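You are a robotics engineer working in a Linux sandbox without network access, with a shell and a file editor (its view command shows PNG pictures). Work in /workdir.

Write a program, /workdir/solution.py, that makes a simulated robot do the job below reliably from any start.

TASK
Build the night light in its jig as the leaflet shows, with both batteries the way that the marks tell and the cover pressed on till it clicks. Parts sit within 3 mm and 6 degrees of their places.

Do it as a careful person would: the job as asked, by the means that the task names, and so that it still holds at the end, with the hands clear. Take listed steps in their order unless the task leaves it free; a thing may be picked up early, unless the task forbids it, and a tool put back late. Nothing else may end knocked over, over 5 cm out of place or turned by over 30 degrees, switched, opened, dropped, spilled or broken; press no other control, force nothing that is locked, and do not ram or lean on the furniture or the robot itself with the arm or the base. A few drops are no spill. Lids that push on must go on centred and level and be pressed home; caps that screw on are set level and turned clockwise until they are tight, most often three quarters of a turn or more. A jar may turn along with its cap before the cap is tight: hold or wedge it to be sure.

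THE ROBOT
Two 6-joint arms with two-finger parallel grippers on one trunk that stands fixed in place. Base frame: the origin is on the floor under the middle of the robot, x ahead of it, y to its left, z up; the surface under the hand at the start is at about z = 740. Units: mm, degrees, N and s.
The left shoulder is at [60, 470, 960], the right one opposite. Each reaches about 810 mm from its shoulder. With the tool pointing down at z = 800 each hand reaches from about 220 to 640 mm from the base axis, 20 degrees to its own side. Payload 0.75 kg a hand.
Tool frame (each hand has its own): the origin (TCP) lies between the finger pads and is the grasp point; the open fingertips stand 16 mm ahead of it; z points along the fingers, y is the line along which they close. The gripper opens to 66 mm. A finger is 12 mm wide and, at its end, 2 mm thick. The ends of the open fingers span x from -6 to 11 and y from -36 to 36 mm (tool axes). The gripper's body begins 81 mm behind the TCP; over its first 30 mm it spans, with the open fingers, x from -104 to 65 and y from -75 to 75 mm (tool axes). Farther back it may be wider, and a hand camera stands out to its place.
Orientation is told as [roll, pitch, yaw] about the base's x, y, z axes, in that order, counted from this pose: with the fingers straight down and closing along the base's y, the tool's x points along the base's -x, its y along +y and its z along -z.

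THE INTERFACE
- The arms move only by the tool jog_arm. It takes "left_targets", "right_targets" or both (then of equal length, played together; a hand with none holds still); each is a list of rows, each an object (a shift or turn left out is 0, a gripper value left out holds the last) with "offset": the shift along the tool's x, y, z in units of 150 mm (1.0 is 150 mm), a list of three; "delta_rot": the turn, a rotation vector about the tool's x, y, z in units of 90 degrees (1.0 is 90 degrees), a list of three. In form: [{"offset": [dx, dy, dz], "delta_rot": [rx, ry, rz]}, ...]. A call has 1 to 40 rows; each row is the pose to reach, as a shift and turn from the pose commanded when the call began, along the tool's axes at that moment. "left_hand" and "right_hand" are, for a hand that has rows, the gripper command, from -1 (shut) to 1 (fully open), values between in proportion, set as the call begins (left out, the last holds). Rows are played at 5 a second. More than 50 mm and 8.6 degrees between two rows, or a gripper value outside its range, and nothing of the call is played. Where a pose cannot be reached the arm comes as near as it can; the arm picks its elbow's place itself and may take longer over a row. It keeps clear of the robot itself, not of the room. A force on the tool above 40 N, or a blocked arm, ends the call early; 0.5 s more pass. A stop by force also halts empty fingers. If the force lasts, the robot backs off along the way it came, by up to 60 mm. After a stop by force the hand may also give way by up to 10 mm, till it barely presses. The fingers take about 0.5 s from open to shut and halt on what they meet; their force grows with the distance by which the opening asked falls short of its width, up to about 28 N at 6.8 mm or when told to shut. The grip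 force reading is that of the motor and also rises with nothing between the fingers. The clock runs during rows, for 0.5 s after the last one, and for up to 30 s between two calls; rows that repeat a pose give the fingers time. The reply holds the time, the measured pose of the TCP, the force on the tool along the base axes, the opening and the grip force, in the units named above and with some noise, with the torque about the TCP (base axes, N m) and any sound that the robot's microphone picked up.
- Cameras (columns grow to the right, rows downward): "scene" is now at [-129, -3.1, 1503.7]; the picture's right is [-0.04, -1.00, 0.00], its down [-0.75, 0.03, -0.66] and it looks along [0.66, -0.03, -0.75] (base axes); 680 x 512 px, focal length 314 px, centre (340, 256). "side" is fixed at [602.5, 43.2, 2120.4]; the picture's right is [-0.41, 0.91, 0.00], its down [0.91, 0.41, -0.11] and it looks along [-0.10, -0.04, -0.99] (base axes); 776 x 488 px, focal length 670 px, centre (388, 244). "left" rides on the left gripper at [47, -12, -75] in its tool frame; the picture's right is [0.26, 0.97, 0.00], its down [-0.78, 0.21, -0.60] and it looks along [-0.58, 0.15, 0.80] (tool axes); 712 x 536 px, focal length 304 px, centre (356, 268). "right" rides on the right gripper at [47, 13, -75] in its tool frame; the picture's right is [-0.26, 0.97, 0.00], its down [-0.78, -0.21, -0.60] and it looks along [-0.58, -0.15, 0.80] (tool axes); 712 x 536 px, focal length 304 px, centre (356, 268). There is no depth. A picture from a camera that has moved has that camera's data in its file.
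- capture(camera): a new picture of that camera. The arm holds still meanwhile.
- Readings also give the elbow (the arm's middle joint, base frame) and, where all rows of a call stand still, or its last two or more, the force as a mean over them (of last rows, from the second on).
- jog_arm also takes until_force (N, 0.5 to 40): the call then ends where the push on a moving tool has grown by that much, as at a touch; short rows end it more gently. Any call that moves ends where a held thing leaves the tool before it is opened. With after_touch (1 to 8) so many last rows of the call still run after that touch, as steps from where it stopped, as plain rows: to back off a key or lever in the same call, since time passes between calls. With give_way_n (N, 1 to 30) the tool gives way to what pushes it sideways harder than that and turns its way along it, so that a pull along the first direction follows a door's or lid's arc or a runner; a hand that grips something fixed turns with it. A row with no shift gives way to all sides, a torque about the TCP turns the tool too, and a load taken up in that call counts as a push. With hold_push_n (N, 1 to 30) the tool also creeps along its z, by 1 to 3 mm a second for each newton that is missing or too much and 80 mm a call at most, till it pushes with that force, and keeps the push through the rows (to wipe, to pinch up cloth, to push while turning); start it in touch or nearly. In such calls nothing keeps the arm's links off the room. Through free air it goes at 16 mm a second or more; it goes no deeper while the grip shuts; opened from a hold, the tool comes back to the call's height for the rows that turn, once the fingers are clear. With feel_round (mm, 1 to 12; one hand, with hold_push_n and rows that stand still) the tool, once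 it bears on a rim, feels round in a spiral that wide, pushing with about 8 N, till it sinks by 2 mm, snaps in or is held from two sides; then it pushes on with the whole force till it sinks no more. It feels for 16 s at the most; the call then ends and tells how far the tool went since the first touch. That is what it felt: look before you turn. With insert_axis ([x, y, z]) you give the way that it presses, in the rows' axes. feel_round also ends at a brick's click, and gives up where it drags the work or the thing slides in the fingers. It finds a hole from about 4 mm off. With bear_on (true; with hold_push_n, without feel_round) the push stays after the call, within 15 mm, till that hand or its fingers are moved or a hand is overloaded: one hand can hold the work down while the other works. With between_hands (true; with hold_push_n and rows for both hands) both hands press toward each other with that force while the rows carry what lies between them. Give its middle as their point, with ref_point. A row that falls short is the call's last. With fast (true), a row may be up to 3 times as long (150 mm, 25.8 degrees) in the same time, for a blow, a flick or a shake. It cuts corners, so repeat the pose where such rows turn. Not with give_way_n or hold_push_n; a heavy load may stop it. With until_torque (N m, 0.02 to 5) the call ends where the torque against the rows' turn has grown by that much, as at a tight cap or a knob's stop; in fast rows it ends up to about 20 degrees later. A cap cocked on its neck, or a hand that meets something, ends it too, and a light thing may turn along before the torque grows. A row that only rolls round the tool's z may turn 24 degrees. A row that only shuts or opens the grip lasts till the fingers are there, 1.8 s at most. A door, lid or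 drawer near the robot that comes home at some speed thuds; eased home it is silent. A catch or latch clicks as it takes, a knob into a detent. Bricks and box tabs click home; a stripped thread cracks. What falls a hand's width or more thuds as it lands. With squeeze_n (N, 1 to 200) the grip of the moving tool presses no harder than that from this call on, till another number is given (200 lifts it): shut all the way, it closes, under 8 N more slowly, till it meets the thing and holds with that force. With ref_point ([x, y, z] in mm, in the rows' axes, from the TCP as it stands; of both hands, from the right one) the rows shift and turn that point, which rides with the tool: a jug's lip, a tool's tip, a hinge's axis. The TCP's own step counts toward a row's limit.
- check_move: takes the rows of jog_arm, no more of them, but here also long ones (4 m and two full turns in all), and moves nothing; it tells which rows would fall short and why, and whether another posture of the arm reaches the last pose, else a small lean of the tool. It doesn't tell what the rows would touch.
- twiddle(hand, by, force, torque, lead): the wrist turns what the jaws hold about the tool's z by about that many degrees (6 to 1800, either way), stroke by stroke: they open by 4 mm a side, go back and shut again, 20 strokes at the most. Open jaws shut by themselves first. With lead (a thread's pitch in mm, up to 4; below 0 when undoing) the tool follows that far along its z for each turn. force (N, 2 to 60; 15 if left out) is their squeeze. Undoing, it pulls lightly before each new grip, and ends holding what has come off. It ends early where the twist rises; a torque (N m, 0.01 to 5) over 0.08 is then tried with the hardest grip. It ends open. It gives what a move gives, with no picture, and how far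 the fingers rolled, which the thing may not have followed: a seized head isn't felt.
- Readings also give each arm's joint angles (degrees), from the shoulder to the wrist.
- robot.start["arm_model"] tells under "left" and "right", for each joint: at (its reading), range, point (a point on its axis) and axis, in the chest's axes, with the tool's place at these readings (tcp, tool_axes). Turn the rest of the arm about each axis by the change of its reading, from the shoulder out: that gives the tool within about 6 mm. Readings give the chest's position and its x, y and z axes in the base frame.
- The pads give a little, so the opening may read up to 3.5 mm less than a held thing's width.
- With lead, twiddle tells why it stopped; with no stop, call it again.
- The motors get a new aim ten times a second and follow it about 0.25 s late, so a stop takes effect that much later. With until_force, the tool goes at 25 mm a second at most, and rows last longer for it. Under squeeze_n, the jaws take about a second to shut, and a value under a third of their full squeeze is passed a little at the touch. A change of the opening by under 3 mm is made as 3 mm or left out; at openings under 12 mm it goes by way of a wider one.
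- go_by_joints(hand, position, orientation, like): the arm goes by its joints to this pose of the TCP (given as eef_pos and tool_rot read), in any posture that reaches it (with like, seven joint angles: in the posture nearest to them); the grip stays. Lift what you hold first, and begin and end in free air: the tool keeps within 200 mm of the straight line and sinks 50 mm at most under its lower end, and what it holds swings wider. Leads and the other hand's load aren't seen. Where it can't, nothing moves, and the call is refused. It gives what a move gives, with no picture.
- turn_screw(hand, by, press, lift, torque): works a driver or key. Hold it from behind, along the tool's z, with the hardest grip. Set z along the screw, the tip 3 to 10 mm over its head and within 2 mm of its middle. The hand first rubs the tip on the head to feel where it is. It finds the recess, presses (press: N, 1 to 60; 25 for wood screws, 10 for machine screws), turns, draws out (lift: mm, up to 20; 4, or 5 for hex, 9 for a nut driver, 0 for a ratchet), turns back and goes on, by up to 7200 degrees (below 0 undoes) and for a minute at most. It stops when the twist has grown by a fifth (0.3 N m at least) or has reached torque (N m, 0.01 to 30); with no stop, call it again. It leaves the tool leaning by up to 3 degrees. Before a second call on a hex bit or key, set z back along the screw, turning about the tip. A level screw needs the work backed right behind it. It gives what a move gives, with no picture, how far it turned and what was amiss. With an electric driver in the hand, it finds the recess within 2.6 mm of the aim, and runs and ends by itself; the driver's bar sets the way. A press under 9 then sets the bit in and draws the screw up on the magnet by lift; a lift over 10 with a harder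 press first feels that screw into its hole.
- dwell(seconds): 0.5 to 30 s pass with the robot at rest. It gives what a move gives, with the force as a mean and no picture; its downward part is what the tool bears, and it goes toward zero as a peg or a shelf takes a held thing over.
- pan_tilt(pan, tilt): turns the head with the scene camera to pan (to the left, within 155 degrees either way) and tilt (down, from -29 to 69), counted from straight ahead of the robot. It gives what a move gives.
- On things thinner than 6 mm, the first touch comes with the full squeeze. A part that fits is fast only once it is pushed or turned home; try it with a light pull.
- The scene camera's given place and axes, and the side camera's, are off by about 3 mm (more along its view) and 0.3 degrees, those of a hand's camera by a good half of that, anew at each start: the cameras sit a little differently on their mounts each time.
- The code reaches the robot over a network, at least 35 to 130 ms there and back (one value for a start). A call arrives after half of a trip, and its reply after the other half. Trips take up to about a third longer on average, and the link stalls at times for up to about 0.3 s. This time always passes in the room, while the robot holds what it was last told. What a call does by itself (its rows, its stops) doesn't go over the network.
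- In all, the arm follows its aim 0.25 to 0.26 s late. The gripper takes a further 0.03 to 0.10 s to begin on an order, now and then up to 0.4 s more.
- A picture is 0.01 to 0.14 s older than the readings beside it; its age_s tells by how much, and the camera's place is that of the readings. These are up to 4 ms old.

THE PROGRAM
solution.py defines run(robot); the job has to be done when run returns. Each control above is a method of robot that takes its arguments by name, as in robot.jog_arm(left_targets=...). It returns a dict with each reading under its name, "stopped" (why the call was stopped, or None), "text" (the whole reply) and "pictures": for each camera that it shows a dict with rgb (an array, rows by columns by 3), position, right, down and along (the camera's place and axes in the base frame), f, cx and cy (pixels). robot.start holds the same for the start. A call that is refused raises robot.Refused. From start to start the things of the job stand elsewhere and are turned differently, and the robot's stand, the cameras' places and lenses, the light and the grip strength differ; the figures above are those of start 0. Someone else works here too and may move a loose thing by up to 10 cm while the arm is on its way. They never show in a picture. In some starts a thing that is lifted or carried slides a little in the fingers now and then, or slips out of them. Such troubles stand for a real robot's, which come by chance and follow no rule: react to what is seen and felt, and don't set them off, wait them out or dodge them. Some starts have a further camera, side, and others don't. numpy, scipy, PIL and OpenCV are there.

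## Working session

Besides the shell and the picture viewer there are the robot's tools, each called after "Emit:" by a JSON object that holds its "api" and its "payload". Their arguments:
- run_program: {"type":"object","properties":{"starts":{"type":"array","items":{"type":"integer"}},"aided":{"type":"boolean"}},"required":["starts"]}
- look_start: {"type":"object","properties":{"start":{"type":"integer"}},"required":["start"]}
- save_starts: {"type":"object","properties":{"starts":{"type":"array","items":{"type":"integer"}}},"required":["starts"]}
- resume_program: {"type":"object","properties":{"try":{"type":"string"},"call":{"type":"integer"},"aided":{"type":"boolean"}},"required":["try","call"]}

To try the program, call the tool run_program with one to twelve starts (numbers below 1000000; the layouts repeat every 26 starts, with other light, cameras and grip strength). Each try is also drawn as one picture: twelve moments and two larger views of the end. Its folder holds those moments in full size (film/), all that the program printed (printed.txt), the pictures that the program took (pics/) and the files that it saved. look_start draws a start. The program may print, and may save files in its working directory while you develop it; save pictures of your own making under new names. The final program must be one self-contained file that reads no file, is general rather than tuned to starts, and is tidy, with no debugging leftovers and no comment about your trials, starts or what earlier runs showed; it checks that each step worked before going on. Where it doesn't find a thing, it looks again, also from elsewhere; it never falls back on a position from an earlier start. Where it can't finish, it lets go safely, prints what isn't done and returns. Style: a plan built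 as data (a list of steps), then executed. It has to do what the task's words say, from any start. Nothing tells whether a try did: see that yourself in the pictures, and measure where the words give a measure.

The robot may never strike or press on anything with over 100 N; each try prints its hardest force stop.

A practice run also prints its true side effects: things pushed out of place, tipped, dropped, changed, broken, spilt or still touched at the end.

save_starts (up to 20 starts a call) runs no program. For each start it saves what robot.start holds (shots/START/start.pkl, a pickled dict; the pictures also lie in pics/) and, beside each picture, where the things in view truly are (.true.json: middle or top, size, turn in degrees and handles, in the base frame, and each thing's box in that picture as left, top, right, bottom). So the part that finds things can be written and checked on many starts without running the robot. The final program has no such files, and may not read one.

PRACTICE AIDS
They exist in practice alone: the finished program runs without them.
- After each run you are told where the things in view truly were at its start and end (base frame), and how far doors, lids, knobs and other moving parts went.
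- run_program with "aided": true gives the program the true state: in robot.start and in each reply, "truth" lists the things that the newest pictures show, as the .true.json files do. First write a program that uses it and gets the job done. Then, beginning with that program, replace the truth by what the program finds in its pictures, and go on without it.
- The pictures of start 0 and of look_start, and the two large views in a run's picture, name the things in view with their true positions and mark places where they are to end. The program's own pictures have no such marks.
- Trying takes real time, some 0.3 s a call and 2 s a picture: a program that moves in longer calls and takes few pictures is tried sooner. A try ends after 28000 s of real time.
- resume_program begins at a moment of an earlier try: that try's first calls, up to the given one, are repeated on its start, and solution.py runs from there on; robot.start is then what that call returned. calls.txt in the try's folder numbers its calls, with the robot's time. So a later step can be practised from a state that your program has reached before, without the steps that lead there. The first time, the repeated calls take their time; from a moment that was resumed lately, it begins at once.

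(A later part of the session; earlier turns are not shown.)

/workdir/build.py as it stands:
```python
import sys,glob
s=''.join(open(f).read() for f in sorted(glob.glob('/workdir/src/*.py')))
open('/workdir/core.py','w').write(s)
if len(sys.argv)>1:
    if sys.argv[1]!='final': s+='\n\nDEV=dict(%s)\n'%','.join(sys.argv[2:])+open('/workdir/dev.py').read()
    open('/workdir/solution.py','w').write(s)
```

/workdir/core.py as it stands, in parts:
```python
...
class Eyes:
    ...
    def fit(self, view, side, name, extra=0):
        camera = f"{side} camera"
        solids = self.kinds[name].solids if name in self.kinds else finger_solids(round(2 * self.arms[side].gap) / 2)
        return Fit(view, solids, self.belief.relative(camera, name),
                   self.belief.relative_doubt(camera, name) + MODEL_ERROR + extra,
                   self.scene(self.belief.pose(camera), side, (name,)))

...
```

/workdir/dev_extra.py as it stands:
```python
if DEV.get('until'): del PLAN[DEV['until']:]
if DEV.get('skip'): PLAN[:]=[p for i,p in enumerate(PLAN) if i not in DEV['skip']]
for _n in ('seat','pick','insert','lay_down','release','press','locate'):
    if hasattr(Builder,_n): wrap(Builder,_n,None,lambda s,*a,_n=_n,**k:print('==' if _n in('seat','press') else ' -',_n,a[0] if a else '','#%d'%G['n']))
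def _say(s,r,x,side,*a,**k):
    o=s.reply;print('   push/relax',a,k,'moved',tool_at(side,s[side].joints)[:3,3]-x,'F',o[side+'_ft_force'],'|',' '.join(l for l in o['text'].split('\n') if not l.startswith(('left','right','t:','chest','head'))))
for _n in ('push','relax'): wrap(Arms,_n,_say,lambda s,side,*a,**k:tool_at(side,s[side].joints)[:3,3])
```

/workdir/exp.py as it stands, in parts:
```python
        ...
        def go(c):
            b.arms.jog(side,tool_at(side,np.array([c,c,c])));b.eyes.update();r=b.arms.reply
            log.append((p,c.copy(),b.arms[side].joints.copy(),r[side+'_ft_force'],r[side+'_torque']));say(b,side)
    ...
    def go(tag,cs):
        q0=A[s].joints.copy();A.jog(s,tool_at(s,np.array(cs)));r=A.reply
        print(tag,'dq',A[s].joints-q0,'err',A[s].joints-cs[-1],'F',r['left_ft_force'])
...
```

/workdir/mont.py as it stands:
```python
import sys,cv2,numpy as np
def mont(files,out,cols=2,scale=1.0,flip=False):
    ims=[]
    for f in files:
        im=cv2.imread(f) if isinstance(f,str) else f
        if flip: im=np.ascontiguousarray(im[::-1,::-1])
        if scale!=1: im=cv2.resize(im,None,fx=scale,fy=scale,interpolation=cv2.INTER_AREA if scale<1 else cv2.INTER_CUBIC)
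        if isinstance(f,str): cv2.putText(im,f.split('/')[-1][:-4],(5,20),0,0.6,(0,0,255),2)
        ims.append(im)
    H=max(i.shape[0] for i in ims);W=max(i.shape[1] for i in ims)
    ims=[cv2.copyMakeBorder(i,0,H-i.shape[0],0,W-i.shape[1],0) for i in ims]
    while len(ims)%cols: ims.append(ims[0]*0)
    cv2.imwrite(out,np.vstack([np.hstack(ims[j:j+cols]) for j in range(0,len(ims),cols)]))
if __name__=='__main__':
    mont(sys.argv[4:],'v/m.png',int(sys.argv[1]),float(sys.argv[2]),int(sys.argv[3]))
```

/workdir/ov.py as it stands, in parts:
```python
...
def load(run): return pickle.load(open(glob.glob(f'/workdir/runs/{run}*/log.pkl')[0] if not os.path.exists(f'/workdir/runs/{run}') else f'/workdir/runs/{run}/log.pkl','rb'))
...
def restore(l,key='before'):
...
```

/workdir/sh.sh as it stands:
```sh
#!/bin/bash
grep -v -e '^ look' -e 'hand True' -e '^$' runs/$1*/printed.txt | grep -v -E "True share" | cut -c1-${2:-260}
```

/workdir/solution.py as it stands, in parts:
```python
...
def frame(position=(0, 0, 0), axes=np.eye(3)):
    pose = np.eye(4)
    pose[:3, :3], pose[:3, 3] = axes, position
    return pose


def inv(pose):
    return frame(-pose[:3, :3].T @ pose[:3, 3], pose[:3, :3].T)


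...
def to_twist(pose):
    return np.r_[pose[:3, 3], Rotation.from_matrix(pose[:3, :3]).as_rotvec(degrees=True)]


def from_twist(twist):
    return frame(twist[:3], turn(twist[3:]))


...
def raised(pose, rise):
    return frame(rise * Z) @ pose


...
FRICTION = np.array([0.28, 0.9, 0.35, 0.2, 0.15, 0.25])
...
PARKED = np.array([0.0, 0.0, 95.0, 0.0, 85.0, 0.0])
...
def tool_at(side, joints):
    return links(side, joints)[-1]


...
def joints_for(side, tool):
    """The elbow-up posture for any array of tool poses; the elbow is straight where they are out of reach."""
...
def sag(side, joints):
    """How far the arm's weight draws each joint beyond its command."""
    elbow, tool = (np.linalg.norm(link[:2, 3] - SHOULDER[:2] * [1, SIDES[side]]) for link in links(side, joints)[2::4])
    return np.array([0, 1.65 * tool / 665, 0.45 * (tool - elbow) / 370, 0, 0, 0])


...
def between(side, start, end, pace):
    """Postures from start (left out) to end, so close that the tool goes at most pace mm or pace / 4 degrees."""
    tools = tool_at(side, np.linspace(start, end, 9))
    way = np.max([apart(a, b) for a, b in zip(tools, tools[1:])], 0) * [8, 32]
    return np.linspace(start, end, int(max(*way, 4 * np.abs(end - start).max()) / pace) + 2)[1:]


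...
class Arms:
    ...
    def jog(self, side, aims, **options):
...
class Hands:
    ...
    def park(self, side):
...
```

```bash
cd /workdir && cut -c1-150 runs/016_start0/printed.txt | head -70; ./sh.sh 015_start0 200 | sed -n '/meadow pane #/,$p' | grep -v travel | head -70
```

```text
resumed at call 21
still dq [ 0.02  0.03 -0.01  0.02  0.01  0.02] err [-0.07  0.62  1.07  0.20  0.19 -0.22] F [-11.8, 11.0, -0.2]
still dq [ 0.01 -0.00  0.00 -0.02 -0.03 -0.02] err [-0.06  0.62  1.07  0.18  0.16 -0.24] F [-10.5, 9.7, 1.1]
tiny dq [-0.00  0.05 -0.09  0.00  0.03  0.00] err [-0.06  0.67  0.98  0.18  0.18 -0.24] F [-10.7, 9.2, 1.3]
tiny dq [ 0.01  0.01 -0.02 -0.06 -0.01  0.02] err [-0.05  0.67  0.96  0.12  0.17 -0.21] F [-9.8, 8.4, -0.1]
tiny dq [ 0.00  0.03 -0.03  0.00 -0.02  0.00] err [-0.05  0.70  0.94  0.12  0.15 -0.21] F [-10.0, 9.2, 0.5]
tiny dq [-0.00  0.00 -0.01 -0.00 -0.00 -0.00] err [-0.05  0.70  0.93  0.12  0.15 -0.21] F [-9.4, 7.9, 0.2]
tiny dq [-0.00  0.03 -0.07 -0.00  0.02  0.00] err [-0.05  0.73  0.86  0.12  0.17 -0.21] F [-9.1, 9.3, 0.4]
tiny dq [ 0.00  0.00  0.00  0.00  0.00  0.00] err [-0.05  0.73  0.86  0.12  0.17 -0.21] F [-8.5, 8.3, 1.0]
tiny dq [ 0.00  0.01 -0.01  0.00 -0.01  0.00] err [-0.05  0.74  0.85  0.12  0.16 -0.21] F [-8.2, 7.7, 1.5]
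tiny dq [ 0.01 -0.00 -0.00 -0.02  0.00  0.07] err [-0.05  0.74  0.84  0.10  0.16 -0.14] F [-7.2, 6.8, 0.8]
tiny dq [ 0.00  0.03 -0.06  0.01  0.00  0.00] err [-0.04  0.77  0.79  0.11  0.16 -0.14] F [-7.4, 7.4, 1.1]
tiny dq [-0.01  0.03 -0.03  0.00  0.00 -0.00] err [-0.05  0.80  0.75  0.11  0.16 -0.14] F [-7.2, 7.4, 0.4]
tiny dq [ 0.00  0.00  0.00  0.00  0.00  0.00] err [-0.05  0.80  0.75  0.11  0.16 -0.14] F [-6.8, 6.6, 1.7]
tiny dq [ 0.01  0.00 -0.01  0.00 -0.01  0.00] err [-0.04  0.80  0.75  0.11  0.16 -0.14] F [-6.5, 6.0, -0.8]
tiny dq [-0.00  0.00 -0.01 -0.00 -0.00 -0.00] err [-0.05  0.81  0.74  0.11  0.15 -0.14] F [-6.7, 5.6, 1.3]
tiny dq [ 0.00  0.00  0.00  0.00  0.00  0.00] err [-0.05  0.81  0.74  0.11  0.15 -0.14] F [-7.2, 6.6, 0.7]
j4x5 dq [-0.00  0.03 -0.05 -0.00  0.03  0.00] err [-0.05  0.83  0.69  0.11  0.06 -0.14] F [-5.8, 5.7, 0.5]
j4x5 dq [ 0.01 -0.01 -0.00  0.00  0.29 -0.00] err [-0.04  0.83  0.68  0.11  0.23 -0.14] F [-4.3, 3.5, 0.7]
j4x5 dq [ 0.00  0.01 -0.00 -0.01 -0.01  0.00] err [-0.03  0.84  0.68  0.10  0.10 -0.14] F [-4.5, 3.5, 0.8]
j4x5 dq [ 0.01  0.05 -0.02 -0.01  0.23 -0.01] err [-0.02  0.89  0.66  0.09  0.20 -0.14] F [-4.9, 2.9, 0.7]
j4x5 dq [ 0.00  0.01  0.00 -0.00 -0.00 -0.00] err [-0.02  0.90  0.66  0.09  0.08 -0.14] F [-1.6, 2.2, 0.9]
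j4x5 dq [-0.00  0.02 -0.00  0.02 -0.12  0.02] err [-0.02  0.92  0.66  0.11 -0.16 -0.12] F [4.5, -3.9, 1.3]
j4x5 dq [ 0.01 -0.02  0.08  0.00 -0.02 -0.00] err [-0.02  0.90  0.74  0.11 -0.30 -0.12] F [1.8, -2.5, 2.0]
j4x5 dq [-0.01  0.01  0.00 -0.01  0.02 -0.00] err [-0.03  0.90  0.74  0.10 -0.40 -0.12] F [2.8, -1.9, 1.1]
j4x5 dq [-0.00  0.01  0.02 -0.00  0.00 -0.00] err [-0.03  0.92  0.76  0.10 -0.52 -0.13] F [0.9, -2.4, 1.0]
j4x5 dq [ 0.02 -0.01  0.19  0.01 -0.19 -0.01] err [-0.01  0.91  0.95  0.10 -0.83 -0.14] F [5.1, -4.7, 2.3]
j4x5 dq [-0.01  0.08 -0.48 -0.27  0.74  0.43] err [-0.01  0.99  0.47 -0.17 -0.22  0.29] F [4.0, -3.9, 2.2]
j4x5 dq [ 0.01  0.04 -0.03  0.17  0.16 -0.32] err [-0.01  1.03  0.45 -0.00 -0.17 -0.03] F [-0.6, -0.2, 1.9]
j4x5 dq [ 0.01  0.01  0.01  0.00 -0.00 -0.00] err [-0.00  1.04  0.46 -0.00 -0.29 -0.03] F [0.1, 0.2, 0.9]
j4x5 dq [ 0.00 -0.01  0.08  0.11 -0.02 -0.19] err [ 0.00  1.03  0.53  0.10 -0.44 -0.22] F [4.1, -3.8, 1.4]
j5 3 dq [-0.02 -0.01  0.03 -0.32  0.53  0.67] err [-0.02  1.03  0.57 -0.22  0.09  0.45] F [-1.1, 1.2, 0.9]
j5 3 dq [-0.02 -0.01  0.09  0.32 -0.30 -0.38] err [-0.04  1.02  0.66  0.10 -0.21  0.07] F [6.5, -6.3, 1.7]
j5 3 dq [ 0.01  0.01 -0.00  0.12  0.09 -0.28] err [-0.03  1.02  0.66  0.22 -0.12 -0.21] F [1.9, -2.3, 1.1]
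j5 3 dq [ 0.02  0.01  0.11 -0.02 -0.08  0.17] err [-0.01  1.04  0.77  0.20 -0.20 -0.03] F [7.0, -6.7, 1.3]
j5 3 dq [ 0.02  0.01  0.00  0.07  0.20  0.18] err [ 0.00  1.05  0.77  0.27 -0.00  0.15] F [2.1, -1.2, 0.9]
j5 3 dq [-0.01  0.01 -0.01 -0.06 -0.04 -0.28] err [-0.01  1.06  0.76  0.21 -0.04 -0.12] F [-2.0, 0.9, 0.6]
j5 3 dq [-0.00 -0.02  0.10 -0.12 -0.29 -0.10] err [-0.01  1.04  0.86  0.08 -0.33 -0.23] F [6.4, -7.1, 1.8]
j5 3 dq [-0.01 -0.00  0.00  0.09  0.42  0.39] err [-0.02  1.04  0.86  0.17  0.09  0.16] F [-3.6, 3.0, -0.2]
j5 3 dq [ 0.01 -0.00 -0.00 -0.18 -0.00 -0.30] err [-0.01  1.03  0.86 -0.00  0.09 -0.13] F [1.2, -0.9, 0.8]
j5 3 dq [-0.01  0.00 -0.01 -0.00 -0.02  0.41] err [-0.02  1.03  0.85 -0.00  0.07  0.28] F [1.6, -0.8, 1.0]
ilc dq [-0.22 -0.40 -0.59  0.00 -0.11 -0.71] err [-0.24  0.64  0.26 -0.00 -0.03 -0.43] F [0.7, -1.5, 3.0]
ilc dq [-0.01 -0.13  0.00 -0.07  0.12 -0.09] err [-0.25  0.50  0.26 -0.07  0.09 -0.51] F [1.2, 0.4, 3.4]
ilc dq [-0.01 -0.13  0.30 -0.20 -0.28  0.20] err [-0.26  0.37  0.56 -0.27 -0.19 -0.32] F [1.0, -1.4, 3.1]
ilc dq [ 0.10  0.04 -0.21 -0.16  0.18  0.16] err [-0.16  0.41  0.36 -0.43 -0.01 -0.16] F [1.9, -0.8, 2.0]
ilc dq [-0.13  0.21  0.02  0.43 -0.09 -0.15] err [-0.29  0.63  0.38  0.01 -0.10 -0.31] F [0.6, 0.7, 0.9]
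ilc dq [ 0.05  0.27 -0.63 -0.10  0.39  0.08] err [-0.24  0.90 -0.25 -0.10  0.29 -0.23] F [-2.1, 1.8, 1.8]
ilc dq [-0.00 -0.10  0.20 -0.01 -0.00 -0.12] err [-0.24  0.80 -0.06 -0.11  0.29 -0.35] F [-0.1, 0.7, 3.6]
ilc dq [ 0.05 -0.29  0.22 -0.17 -0.19  0.02] err [-0.19  0.51  0.16 -0.28  0.09 -0.33] F [1.8, -0.9, 2.5]
ilc dq [-0.11  0.16 -0.13  0.38 -0.02 -0.19] err [-0.30  0.67  0.03  0.10  0.07 -0.52] F [-0.9, 1.5, 1.5]
ilc dq [ 0.09  0.14 -0.16 -0.09 -0.09 -0.00] err [-0.22  0.82 -0.13  0.01 -0.02 -0.52] F [1.2, -1.4, 2.6]
ilcslow dq [-0.04 -0.41  0.68 -0.18 -0.08  0.10] err [-0.26  0.41  0.55 -0.17 -0.10 -0.42] F [2.9, -1.0, 3.7]
ilcslow dq [-0.02  0.06  0.22 -0.02 -0.12  0.18] err [-0.28  0.46  0.77 -0.19 -0.23 -0.23] F [-2.9, 4.6, 1.1]
ilcslow dq [ 0.05 -0.27  0.37  0.31 -0.38 -0.18] err [-0.23  0.19  1.14  0.12 -0.61 -0.41] F [0.8, -0.3, 3.1]
ilcslow dq [-0.04  0.63 -0.98 -0.30  0.89  0.31] err [-0.27  0.82  0.16 -0.17  0.28 -0.11] F [-5.0, 5.8, 1.5]
ilcslow dq [ 0.03 -0.50  0.61 -0.11 -0.67 -0.12] err [-0.24  0.32  0.78 -0.28 -0.40 -0.23] F [0.3, 0.8, 2.8]
ilcslow dq [ 0.07  0.20 -0.24  0.08  0.17 -0.01] err [-0.18  0.52  0.54 -0.20 -0.23 -0.24] F [2.6, -1.8, 3.2]
ilcslow dq [-0.14 -0.24  0.42  0.29 -0.07 -0.51] err [-0.31  0.28  0.96  0.08 -0.30 -0.74] F [-2.1, 1.2, 2.2]
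ilcslow dq [-0.02  0.16 -0.38  0.03  0.29  0.32] err [-0.33  0.44  0.58  0.11 -0.00 -0.42] F [1.0, -0.8, 1.8]
ilcslow dq [ 0.07  0.04  0.24 -0.10 -0.23  0.18] err [-0.26  0.48  0.82  0.01 -0.23 -0.24] F [-4.3, 5.3, 1.4]
ilcslow dq [ 0.01  0.02 -0.44 -0.21  0.03 -0.09] err [-0.25  0.50  0.38 -0.19 -0.20 -0.33] F [2.3, -0.9, 3.3]
left offsets [-0.09  0.19 -0.15  1.15 -1.39  0.42] mount [ 0.56  0.07 -1.68  0.15 -0.01 -0.06]
right offsets [ 0.50  0.29 -0.06 -2.60 -0.09  1.11] mount [ 0.04  1.72 -0.96  0.07 -0.08  0.21]
calls 85 pictures 0 real 111 cpu 1
== seat meadow pane #130
 - locate meadow pane #130
   plan meadow pane right w3/20 cost 2.7 along -18 z 37 lean 36 cam up roll 0/0  (0 s)
 - pick meadow pane #132
   settle right hand False in 3 err [ 0.21 -0.88 -1.36  1.36 -0.57  0.13]
   settle right hand False in 3 err [ 0.53 -0.55 -2.59  0.21  0.25  0.04]
   gap 1.8
 - insert meadow pane #150
   error [  2.5   19.65 -52.75  10.47  -5.14   2.4 ]
   settle meadow pane False in 4 err [-0.99  0.66 -1.6  -0.47  1.26 -0.32]
    jig False share 0.39 of 94 surprise 0.5 moved [0. 0. 0. 0. 0. 0.] vs truth [ 0.2 -3.2 -1.4] -0.3
   error [  1.47   2.8  -15.22  -1.83   2.99  -1.12]
   settle meadow pane False in 4 err [ 1.25 -1.31  4.65 -2.24 -0.32  0.01]
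   error [  1.4   -1.55 -12.03  -2.07  -0.27  -0.02]
   settle meadow pane False in 4 err [-1.08 -0.19  1.17 -2.05  0.    0.17]
   error [ -0.92  -0.32 -13.59  -2.05   0.18   0.13]
   push/relax (3, 3) {} moved [ 0.35  2.48 -4.39] F [5.7, 3.0, 5.9] | 
   error [-4.81  0.55 -9.6  -1.39  1.84  0.15]
   push/relax (12, 2) {'feel_round': 4} moved [-5.27 -8.67 -5.44] F [16.9, 13.7, 6.2] | the right tool went since the first touch: [-5.5, -7.5, -2.6]
   error [-0.33  0.53 -7.01  2.71  6.45 -0.05]
   push/relax () {} moved [0.32 0.55 0.88] F [-11.3, -6.1, 0.7] | 
   error [ 0.06  1.37 -7.2   2.24  6.11  0.04]
 - release right #185
   error [-0.76  0.13 -0.96  0.76  0.28  0.17]
== seat mountain pane #189
 - locate mountain pane #189
   plan mountain pane right w3/20 cost 6.5 along 2 z 69 lean 36 cam up roll 4/0  (0 s)
 - pick mountain pane #191
   settle right hand False in 3 err [  6.15  -1.35 -10.62   1.85  -1.24   0.53]
   settle right hand False in 3 err [ 1.55 -1.19 -3.38  2.46 -1.23  0.14]
   settle right hand False in 3 err [-0.7  -0.73  1.79  0.5  -0.16 -0.02]
   gap 1.8
 - insert mountain pane #210
   error [  1.27   1.24 -53.56   0.18  -0.08   0.53]
   settle mountain pane False in 4 err [-0.87  2.86  0.72  0.12 -0.05  0.1 ]
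   error [ -0.82   3.06 -19.05   0.26   0.03   0.14]
   settle mountain pane False in 4 err [ 0.15  1.2   3.66 -0.44 -0.03  0.18]
   error [  0.5    1.33 -13.08  -0.28  -0.06   0.17]
   settle mountain pane False in 4 err [-0.07  0.44  0.73 -0.51  0.34  0.04]
   error [ -0.63   0.53 -14.13  -0.29   0.69   0.07]
   push/relax (3, 3) {} moved [  1.43   0.4  -14.28] F [11.3, 6.9, 7.0] | 
   error [-0.1   0.47  0.35 -0.06  0.27  0.12]
   push/relax (12, 2) {'feel_round': 4} moved [-0.68  1.01 -0.36] F [3.5, 2.4, 7.8] | the right tool went since the first touch: [-1.1, 1.2, -0.8]
   error [-1.3   0.39  0.84  0.65  0.21  0.12]
   push/relax () {} moved [-0.08 -0.03  0.3 ] F [16.8, 10.6, 0.6] | 
   error [-1.08  0.44  0.64  0.54  0.3   0.16]
 - release right #244
   error [-0.45  0.16  0.29  0.3   0.31  0.05]
== seat sun pane #248
 - locate sun pane #248
   plan sun pane NONE (0 s)
 - pick sun pane #250
Traceback (most recent call last):
  File "solution.py", line 1631, in run
    try: (resumed if 'resume' in DEV else _run)(Spy(robot))
         ~~~~~~~~~~~~~~~~~~~~~~~~~~~~~~~~~~~~~~^^^^^^^^^^^^
  File "solution.py", line 1542, in run
    getattr(builder, action)(*details)
    ~~~~~~~~~~~~~~~~~~~~~~~~^^^^^^^^^^
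  File "solution.py", line 1577, in g
    r=f(self,*a,**k)
  File "solution.py", line 1527, in seat
    self.pick(name, carry)
    ~~~~~~~~~^^^^^^^^^^^^^
  File "solution.py", line 1577, in g
    r=f(self,*a,**k)
  File "solution.py", line 1448, in pick
    side, hand, kind = carry.side, f"{carry.side} hand", self.kinds[name]
                       ^^^^^^^^^^
AttributeError: 'NoneType' object has no attribute 'side'
```

```bash
cd /workdir && cat >> exp.py <<'E'
def e4(b):
    b.hands.park("right")
    A=b.arms;s='left';A.go('right',PARKED);arm=A[s];np.set_printoptions(sign=' ',floatmode='fixed')
    for q in (np.array([42,55,45,25,75,60.]),np.array([35,45,70,-20,70,-50.])):
        q=q-[0,8,0,0,0,0]
        T=tool_at(s,q);G0=frame(T[:3,3]+20*T[:3,2]);L=inv(T)@G0
        for variant in 'ABCD':
            A.go(s,q+[2,-5,0,3,0,3]);trim=np.zeros(6);last=arm.joints;errs=[]
            for i in range(13):
                hs=(8,10,10,8,6,4,2,0,0)
                P=joints_for(s,np.array([raised(G0@from_twist(trim),h)@inv(L) for h in hs]))
                if variant=='C': P[:3]-=np.array([.5,0,0,1,0,1])*[[.5],[1],[1]]
                cmds=[];prev=arm.joints if variant=='A' else last
                for k,p in enumerate(P):
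                    arm.drag=np.clip(arm.drag+(p-prev)/(0.03+0.05*FRICTION),-1,1);prev=p
                    if variant=='D' and k>2: arm.drag[[0,3,5]]*=0.5
                    cmds.append(p-sag(s,p)+FRICTION*arm.drag*(1 if variant in 'AC' else 0.8))
                last=P[-1]
                cmds=np.vstack([between(s,a,c,32) for a,c in zip([joints_for(s,arm.aim),*cmds],cmds)])
                A.jog(s,tool_at(s,cmds))
                e=to_twist(inv(tool_at(s,arm.joints)@L)@G0);errs.append(e)
                trim+=e*max(0.35,0.8/(1+0.5*i))
            errs=np.array(errs);print(variant,'x',errs[:,0],'\n  y',errs[:,1],'\n  z',errs[:,2],'\n   rms',np.sqrt((errs[3:]**2).mean(0)))
E
grep -n "look 7\|look 8\|look 9" runs/010_start0/printed.txt | head; head -3 runs/016_start0/printed.txt; grep -n "^DEV" runs/016_start0/solution.py
```

```text
25: look 7 (#19) right
27: look 8 (#21) right
33: look 9 (#24) left
resumed at call 21
still dq [ 0.02  0.03 -0.01  0.02  0.01  0.02] err [-0.07  0.62  1.07  0.20  0.19 -0.22] F [-11.8, 11.0, -0.2]
still dq [ 0.01 -0.00  0.00 -0.02 -0.03 -0.02] err [-0.06  0.62  1.07  0.18  0.16 -0.24] F [-10.5, 9.7, 1.1]
1545:DEV=dict(resume=('010_start0',8),exp='e3')
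```

```bash
cd /workdir && python build.py dev "resume=('010_start0',8)" "exp='e4'"
```

```text
(no output)
```

Emit:
{"api": "resume_program", "payload": {"try": "010_start0", "call": 21}}

```text
start 0: the program ran to its end; ended at 316 s after 114 calls; force stops 0; side effects: none; picture: runs/017_start0/film.png
truly, at the start (base frame, mm): light bar middle [550.0, 260.0, 759.0], turned -90.0 degrees; meadow pane middle [485.0, -250.0, 776.0], turned -90.0 degrees; mountain pane middle [550.0, -250.0, 795.0], turned -90.0 degrees; sun pane middle [615.0, -250.0, 814.0], turned -90.0 degrees; battery middle [443.0, 81.0, 747.0], turned 162.0 degrees; battery middle [453.0, 10.0, 747.0], turned -8.0 degrees; wooden cover middle [620.0, 260.0, 769.0], turned -89.0 degrees
truly, at the end (base frame, mm): light bar middle [550.0, 260.0, 759.0], turned -90.0 degrees; meadow pane middle [485.0, -250.0, 776.0], turned -90.0 degrees; mountain pane middle [550.0, -250.0, 795.0], turned -90.0 degrees; sun pane middle [615.0, -250.0, 814.0], turned -90.0 degrees; battery middle [443.0, 81.0, 747.0], turned 162.0 degrees; battery middle [453.0, 10.0, 747.0], turned -8.0 degrees; wooden cover middle [620.0, 260.0, 769.0], turned -89.0 degrees; night light chassis middle [540.0, 0.0, 764.0], turned -90.0 degrees; leaflet middle [876.0, -5.0, 873.0], turned -82.0 degrees
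.03  0.61 -0.25  0.06  0.53] 
  z [  5.85 -12.66   4.44   1.14   1.03  -0.36  -2.52  -0.31   4.41  -3.94   0.58  -2.89   3.46] 
   rms [ 0.81  0.59  2.54  0.20  0.20  0.13]
B x [-0.70 -0.93  0.69  0.80  1.21  0.16  0.48 -0.90  0.27 -0.69  1.06  0.09 -0.31] 
  y [-0.81 -0.04  0.81  0.20 -0.18  0.09  0.56  0.65 -0.35 -0.09 -1.95 -0.77  0.90] 
  z [-0.95  1.84 -1.27  2.76  2.96 -0.22 -1.24 -3.18  0.34  0.04  2.66  1.44  1.88] 
   rms [ 0.70  0.78  2.02  0.21  0.26  0.11]
C x [ 0.78  0.13  1.51  0.09  1.38 -0.82  0.60 -0.56 -1.49  0.64  0.49 -0.50 -0.35] 
  y [ 0.26  0.53  0.93 -0.36 -1.23 -0.09 -0.10  0.64 -0.37  1.01  0.00 -0.39 -0.93] 
  z [ 0.54  1.91 -2.48  1.43 -0.48  0.91  0.99  0.08 -2.87 -2.74  0.09  4.32  0.86] 
   rms [ 0.81  0.65  1.98  0.23  0.22  0.17]
D x [-0.72 -0.51  0.02  0.53 -0.36  0.22 -0.64  0.73  1.29 -0.17 -0.68  0.81 -0.10] 
  y [-0.99  0.07  0.57 -0.96 -0.30  0.46  0.25  0.32 -1.16  0.52  0.73  0.33  0.15] 
  z [-1.18 -0.23 -3.16  1.78 -0.61  1.86  0.45  0.70  0.60  1.73 -1.80 -0.84 -0.34] 
   rms [ 0.65  0.61  1.23  0.17  0.15  0.14]
A x [-0.68  2.33 -0.39  0.07  1.05 -0.63  0.40 -0.26 -0.39 -0.01  0.75 -0.46 -0.26] 
  y [-1.29  0.53  0.39  0.94  0.90 -1.51  2.00 -0.06 -0.62  0.14 -0.32 -0.75  0.66] 
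  z [ 1.19  1.38 -0.18 -0.28 -0.93  0.12 -0.35  0.25  0.27 -0.60 -0.26 -0.32 -0.18] 
   rms [ 0.52  0.97  0.42  0.16  0.16  0.15]
B x [-1.69  1.18  1.40  0.50  0.21  0.48 -0.69 -0.51  0.05  0.02  0.37  0.25 -0.33] 
  y [-1.64  2.20  1.29  0.16  0.73 -0.25  0.17 -0.98 -0.18 -0.73  0.03 -0.32  1.06] 
  z [-1.88  0.24  0.24  0.81  0.08  0.27  0.19 -0.18  0.61  1.11 -0.57 -0.27 -0.62] 
   rms [ 0.40  0.58  0.57  0.07  0.17  0.20]
C x [ 0.03 -0.10  0.57  0.12  0.09  0.69  0.21  0.42  0.28  0.23 -0.81  0.43  0.10] 
  y [ 1.81 -0.76  0.08  0.22 -0.35  0.25 -0.39 -0.60  0.24 -0.19 -0.30  0.83  0.93] 
  z [ 0.23  0.80 -0.32  0.94  0.49 -0.38  0.62 -0.25 -0.16 -0.50 -0.08  0.30 -0.01] 
   rms [ 0.41  0.50  0.46  0.09  0.13  0.15]
D x [-0.81  0.15  1.89 -0.26 -0.08  0.15  0.62 -0.09  0.15 -0.68  0.63  0.32 -0.56] 
  y [-1.57  2.24  0.55 -0.07  0.57  0.23  0.60  0.39 -0.19 -0.50  0.47 -0.07  0.01] 
  z [-0.36 -0.59  0.24 -0.45 -0.47  0.76  0.31 -0.37 -0.21 -0.82  0.22  0.87 -0.53] 
   rms [ 0.42  0.37  0.55  0.13  0.17  0.16]
left offsets [-0.09  0.19 -0.15  1.15 -1.39  0.42] mount [ 0.56  0.07 -1.68  0.15 -0.01 -0.06]
right offsets [ 0.50  0.29 -0.06 -2.60 -0.09  1.11] mount [ 0.04  1.72 -0.96  0.07 -0.08  0.21]
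calls 135 pictures 0 real 250 cpu 2
```

```bash
cd /workdir && cat > t_share.py <<'E'
from ov import *
import collections,time
S=collections.defaultdict(list)
for run in sys.argv[1:]:
    for i,l in enumerate(load(run)['looks']):
        if l['side']=='scene' or 'after' not in l: continue
        e,view,pic=restore(l,'after')
        for n in dict.fromkeys(l['tracked']):
            if n not in e.kinds: continue
            f=e.fit(view,l['side'],n)
            p=e.belief.parent[n];tag='own' if p==l['side']+' hand' else 'other' if p and 'hand' in p else str(p)
            if f.expected>=12: S[n,tag].append((f.share,f.expected))
for k,v in sorted(S.items()):
    v=np.array(v);print(k,len(v),'share pct',np.percentile(v[:,0],[0,10,25,50,90]),'expected',np.percentile(v[:,1],[0,50,100]).round())
E
time python t_share.py 015_start0 015_start10 010_start0 010_start10; grep -h whiter runs/*/printed.txt
```

```text
('cover', 'None') 8 share pct [0.8  0.84 0.85 0.91 0.98] expected [504. 611. 777.]
('cover', 'jig') 36 share pct [0.77 0.85 0.89 0.96 0.99] expected [ 67. 186. 665.]
('cover', 'other') 16 share pct [0.98 0.98 0.99 1.   1.  ] expected [280. 304. 316.]
('cover', 'own') 18 share pct [0.53 0.6  0.77 0.87 0.97] expected [734. 760. 820.]
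('first battery', 'None') 8 share pct [0.7  0.71 0.75 0.83 0.95] expected [43. 64. 97.]
('first battery', 'jig') 4 share pct [0.86 0.87 0.89 0.93 0.97] expected [39. 56. 71.]
('first battery', 'other') 10 share pct [0.9  0.91 0.92 0.95 0.98] expected [24. 34. 38.]
('first battery', 'own') 12 share pct [0.74 0.79 0.84 0.88 0.97] expected [43. 67. 86.]
('jig', 'None') 200 share pct [0.54 0.91 0.96 0.98 1.  ] expected [ 12. 168. 455.]
('light bar', 'None') 8 share pct [0.91 0.93 0.95 0.96 0.97] expected [458. 526. 724.]
('light bar', 'jig') 4 share pct [0.88 0.89 0.91 0.94 0.97] expected [404. 432. 772.]
('light bar', 'other') 14 share pct [0.84 0.85 0.88 0.92 0.96] expected [355. 396. 411.]
('light bar', 'own') 16 share pct [0.86 0.9  0.94 0.95 0.98] expected [444. 601. 787.]
('meadow pane', 'cover') 2 share pct [0.73 0.75 0.79 0.84 0.94] expected [ 50.  76. 101.]
('meadow pane', 'other') 7 share pct [0.77 0.78 0.83 0.88 0.99] expected [37. 49. 61.]
('meadow pane', 'own') 8 share pct [0.72 0.78 0.83 0.85 0.91] expected [ 59.  72. 185.]
('meadow pane', 'rack') 8 share pct [0.68 0.7  0.73 0.82 0.9 ] expected [148. 153. 202.]
('mountain pane', 'cover') 2 share pct [0.77 0.78 0.79 0.8  0.83] expected [50. 56. 61.]
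('mountain pane', 'other') 7 share pct [0.68 0.69 0.7  0.86 0.9 ] expected [43. 64. 69.]
('mountain pane', 'own') 8 share pct [0.69 0.74 0.81 0.9  0.96] expected [42. 56. 62.]
('mountain pane', 'rack') 4 share pct [0.69 0.76 0.87 0.96 0.99] expected [121. 141. 172.]
('rack', 'None') 34 share pct [0.7  0.95 0.98 1.   1.  ] expected [ 12.  57. 113.]
('second battery', 'None') 8 share pct [0.66 0.69 0.71 0.75 0.81] expected [41. 57. 63.]
('second battery', 'jig') 4 share pct [0.86 0.88 0.9  0.93 0.96] expected [43. 56. 74.]
('second battery', 'other') 10 share pct [0.82 0.85 0.87 0.91 0.94] expected [27. 39. 41.]
('second battery', 'own') 12 share pct [0.7  0.75 0.76 0.82 0.9 ] expected [42. 62. 71.]
('sun pane', 'rack') 1 share pct [0.87 0.87 0.87 0.87 0.87] expected [120. 120. 120.]
('tray', 'None') 88 share pct [0.76 0.88 0.95 1.   1.  ] expected [ 12.  47. 194.]
   whiter 0.28311366
   whiter -0.29861128
   whiter 0.63388646
   whiter -0.29269022
real	0m21.863s
user	0m25.010s
sys	0m0.268s
```

```bash
cd /workdir && grep -n "^ look" runs/015_start0/printed.txt | sed -n '50,100p' | tr '\n' ' '; python ov.py 015_start0 60 61 82 83 scale=1 cols=2
```

```text
168: look 49 (#125) left 170: look 50 (#126) right 174: look 51 (#129) left 176: look 52 (#130) right 182: look 53 (#132) right 187: look 54 (#135) right 190: look 55 (#139) right 193: look 56 (#144) right 197: look 57 (#150) right 202: look 58 (#156) right 205: look 59 (#157) left 210: look 60 (#163) right 214: look 61 (#164) left 219: look 62 (#169) right 222: look 63 (#170) left 227: look 64 (#175) right 230: look 65 (#176) left 235: look 66 (#178) right 238: look 67 (#179) left 243: look 68 (#181) right 246: look 69 (#182) left 251: look 70 (#184) right 254: look 71 (#185) left 259: look 72 (#188) right 262: look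 73 (#189) left 269: look 74 (#191) right 274: look 75 (#195) right 277: look 76 (#199) right 280: look 77 (#204) right 284: look 78 (#210) right 289: look 79 (#215) right 292: look 80 (#216) left 297: look 81 (#222) right 300: look 82 (#223) left 305: look 83 (#228) right 308: look 84 (#229) left 313: look 85 (#234) right 316: look 86 (#235) left 321: look 87 (#237) right 324: look 88 (#238) left 329: look 89 (#240) right 332: look 90 (#241) left 337: look 91 (#243) right 340: look 92 (#244) left 345: look 93 (#247) right 348: look 94 (#248) left 355: look 95 (#250) right 
```

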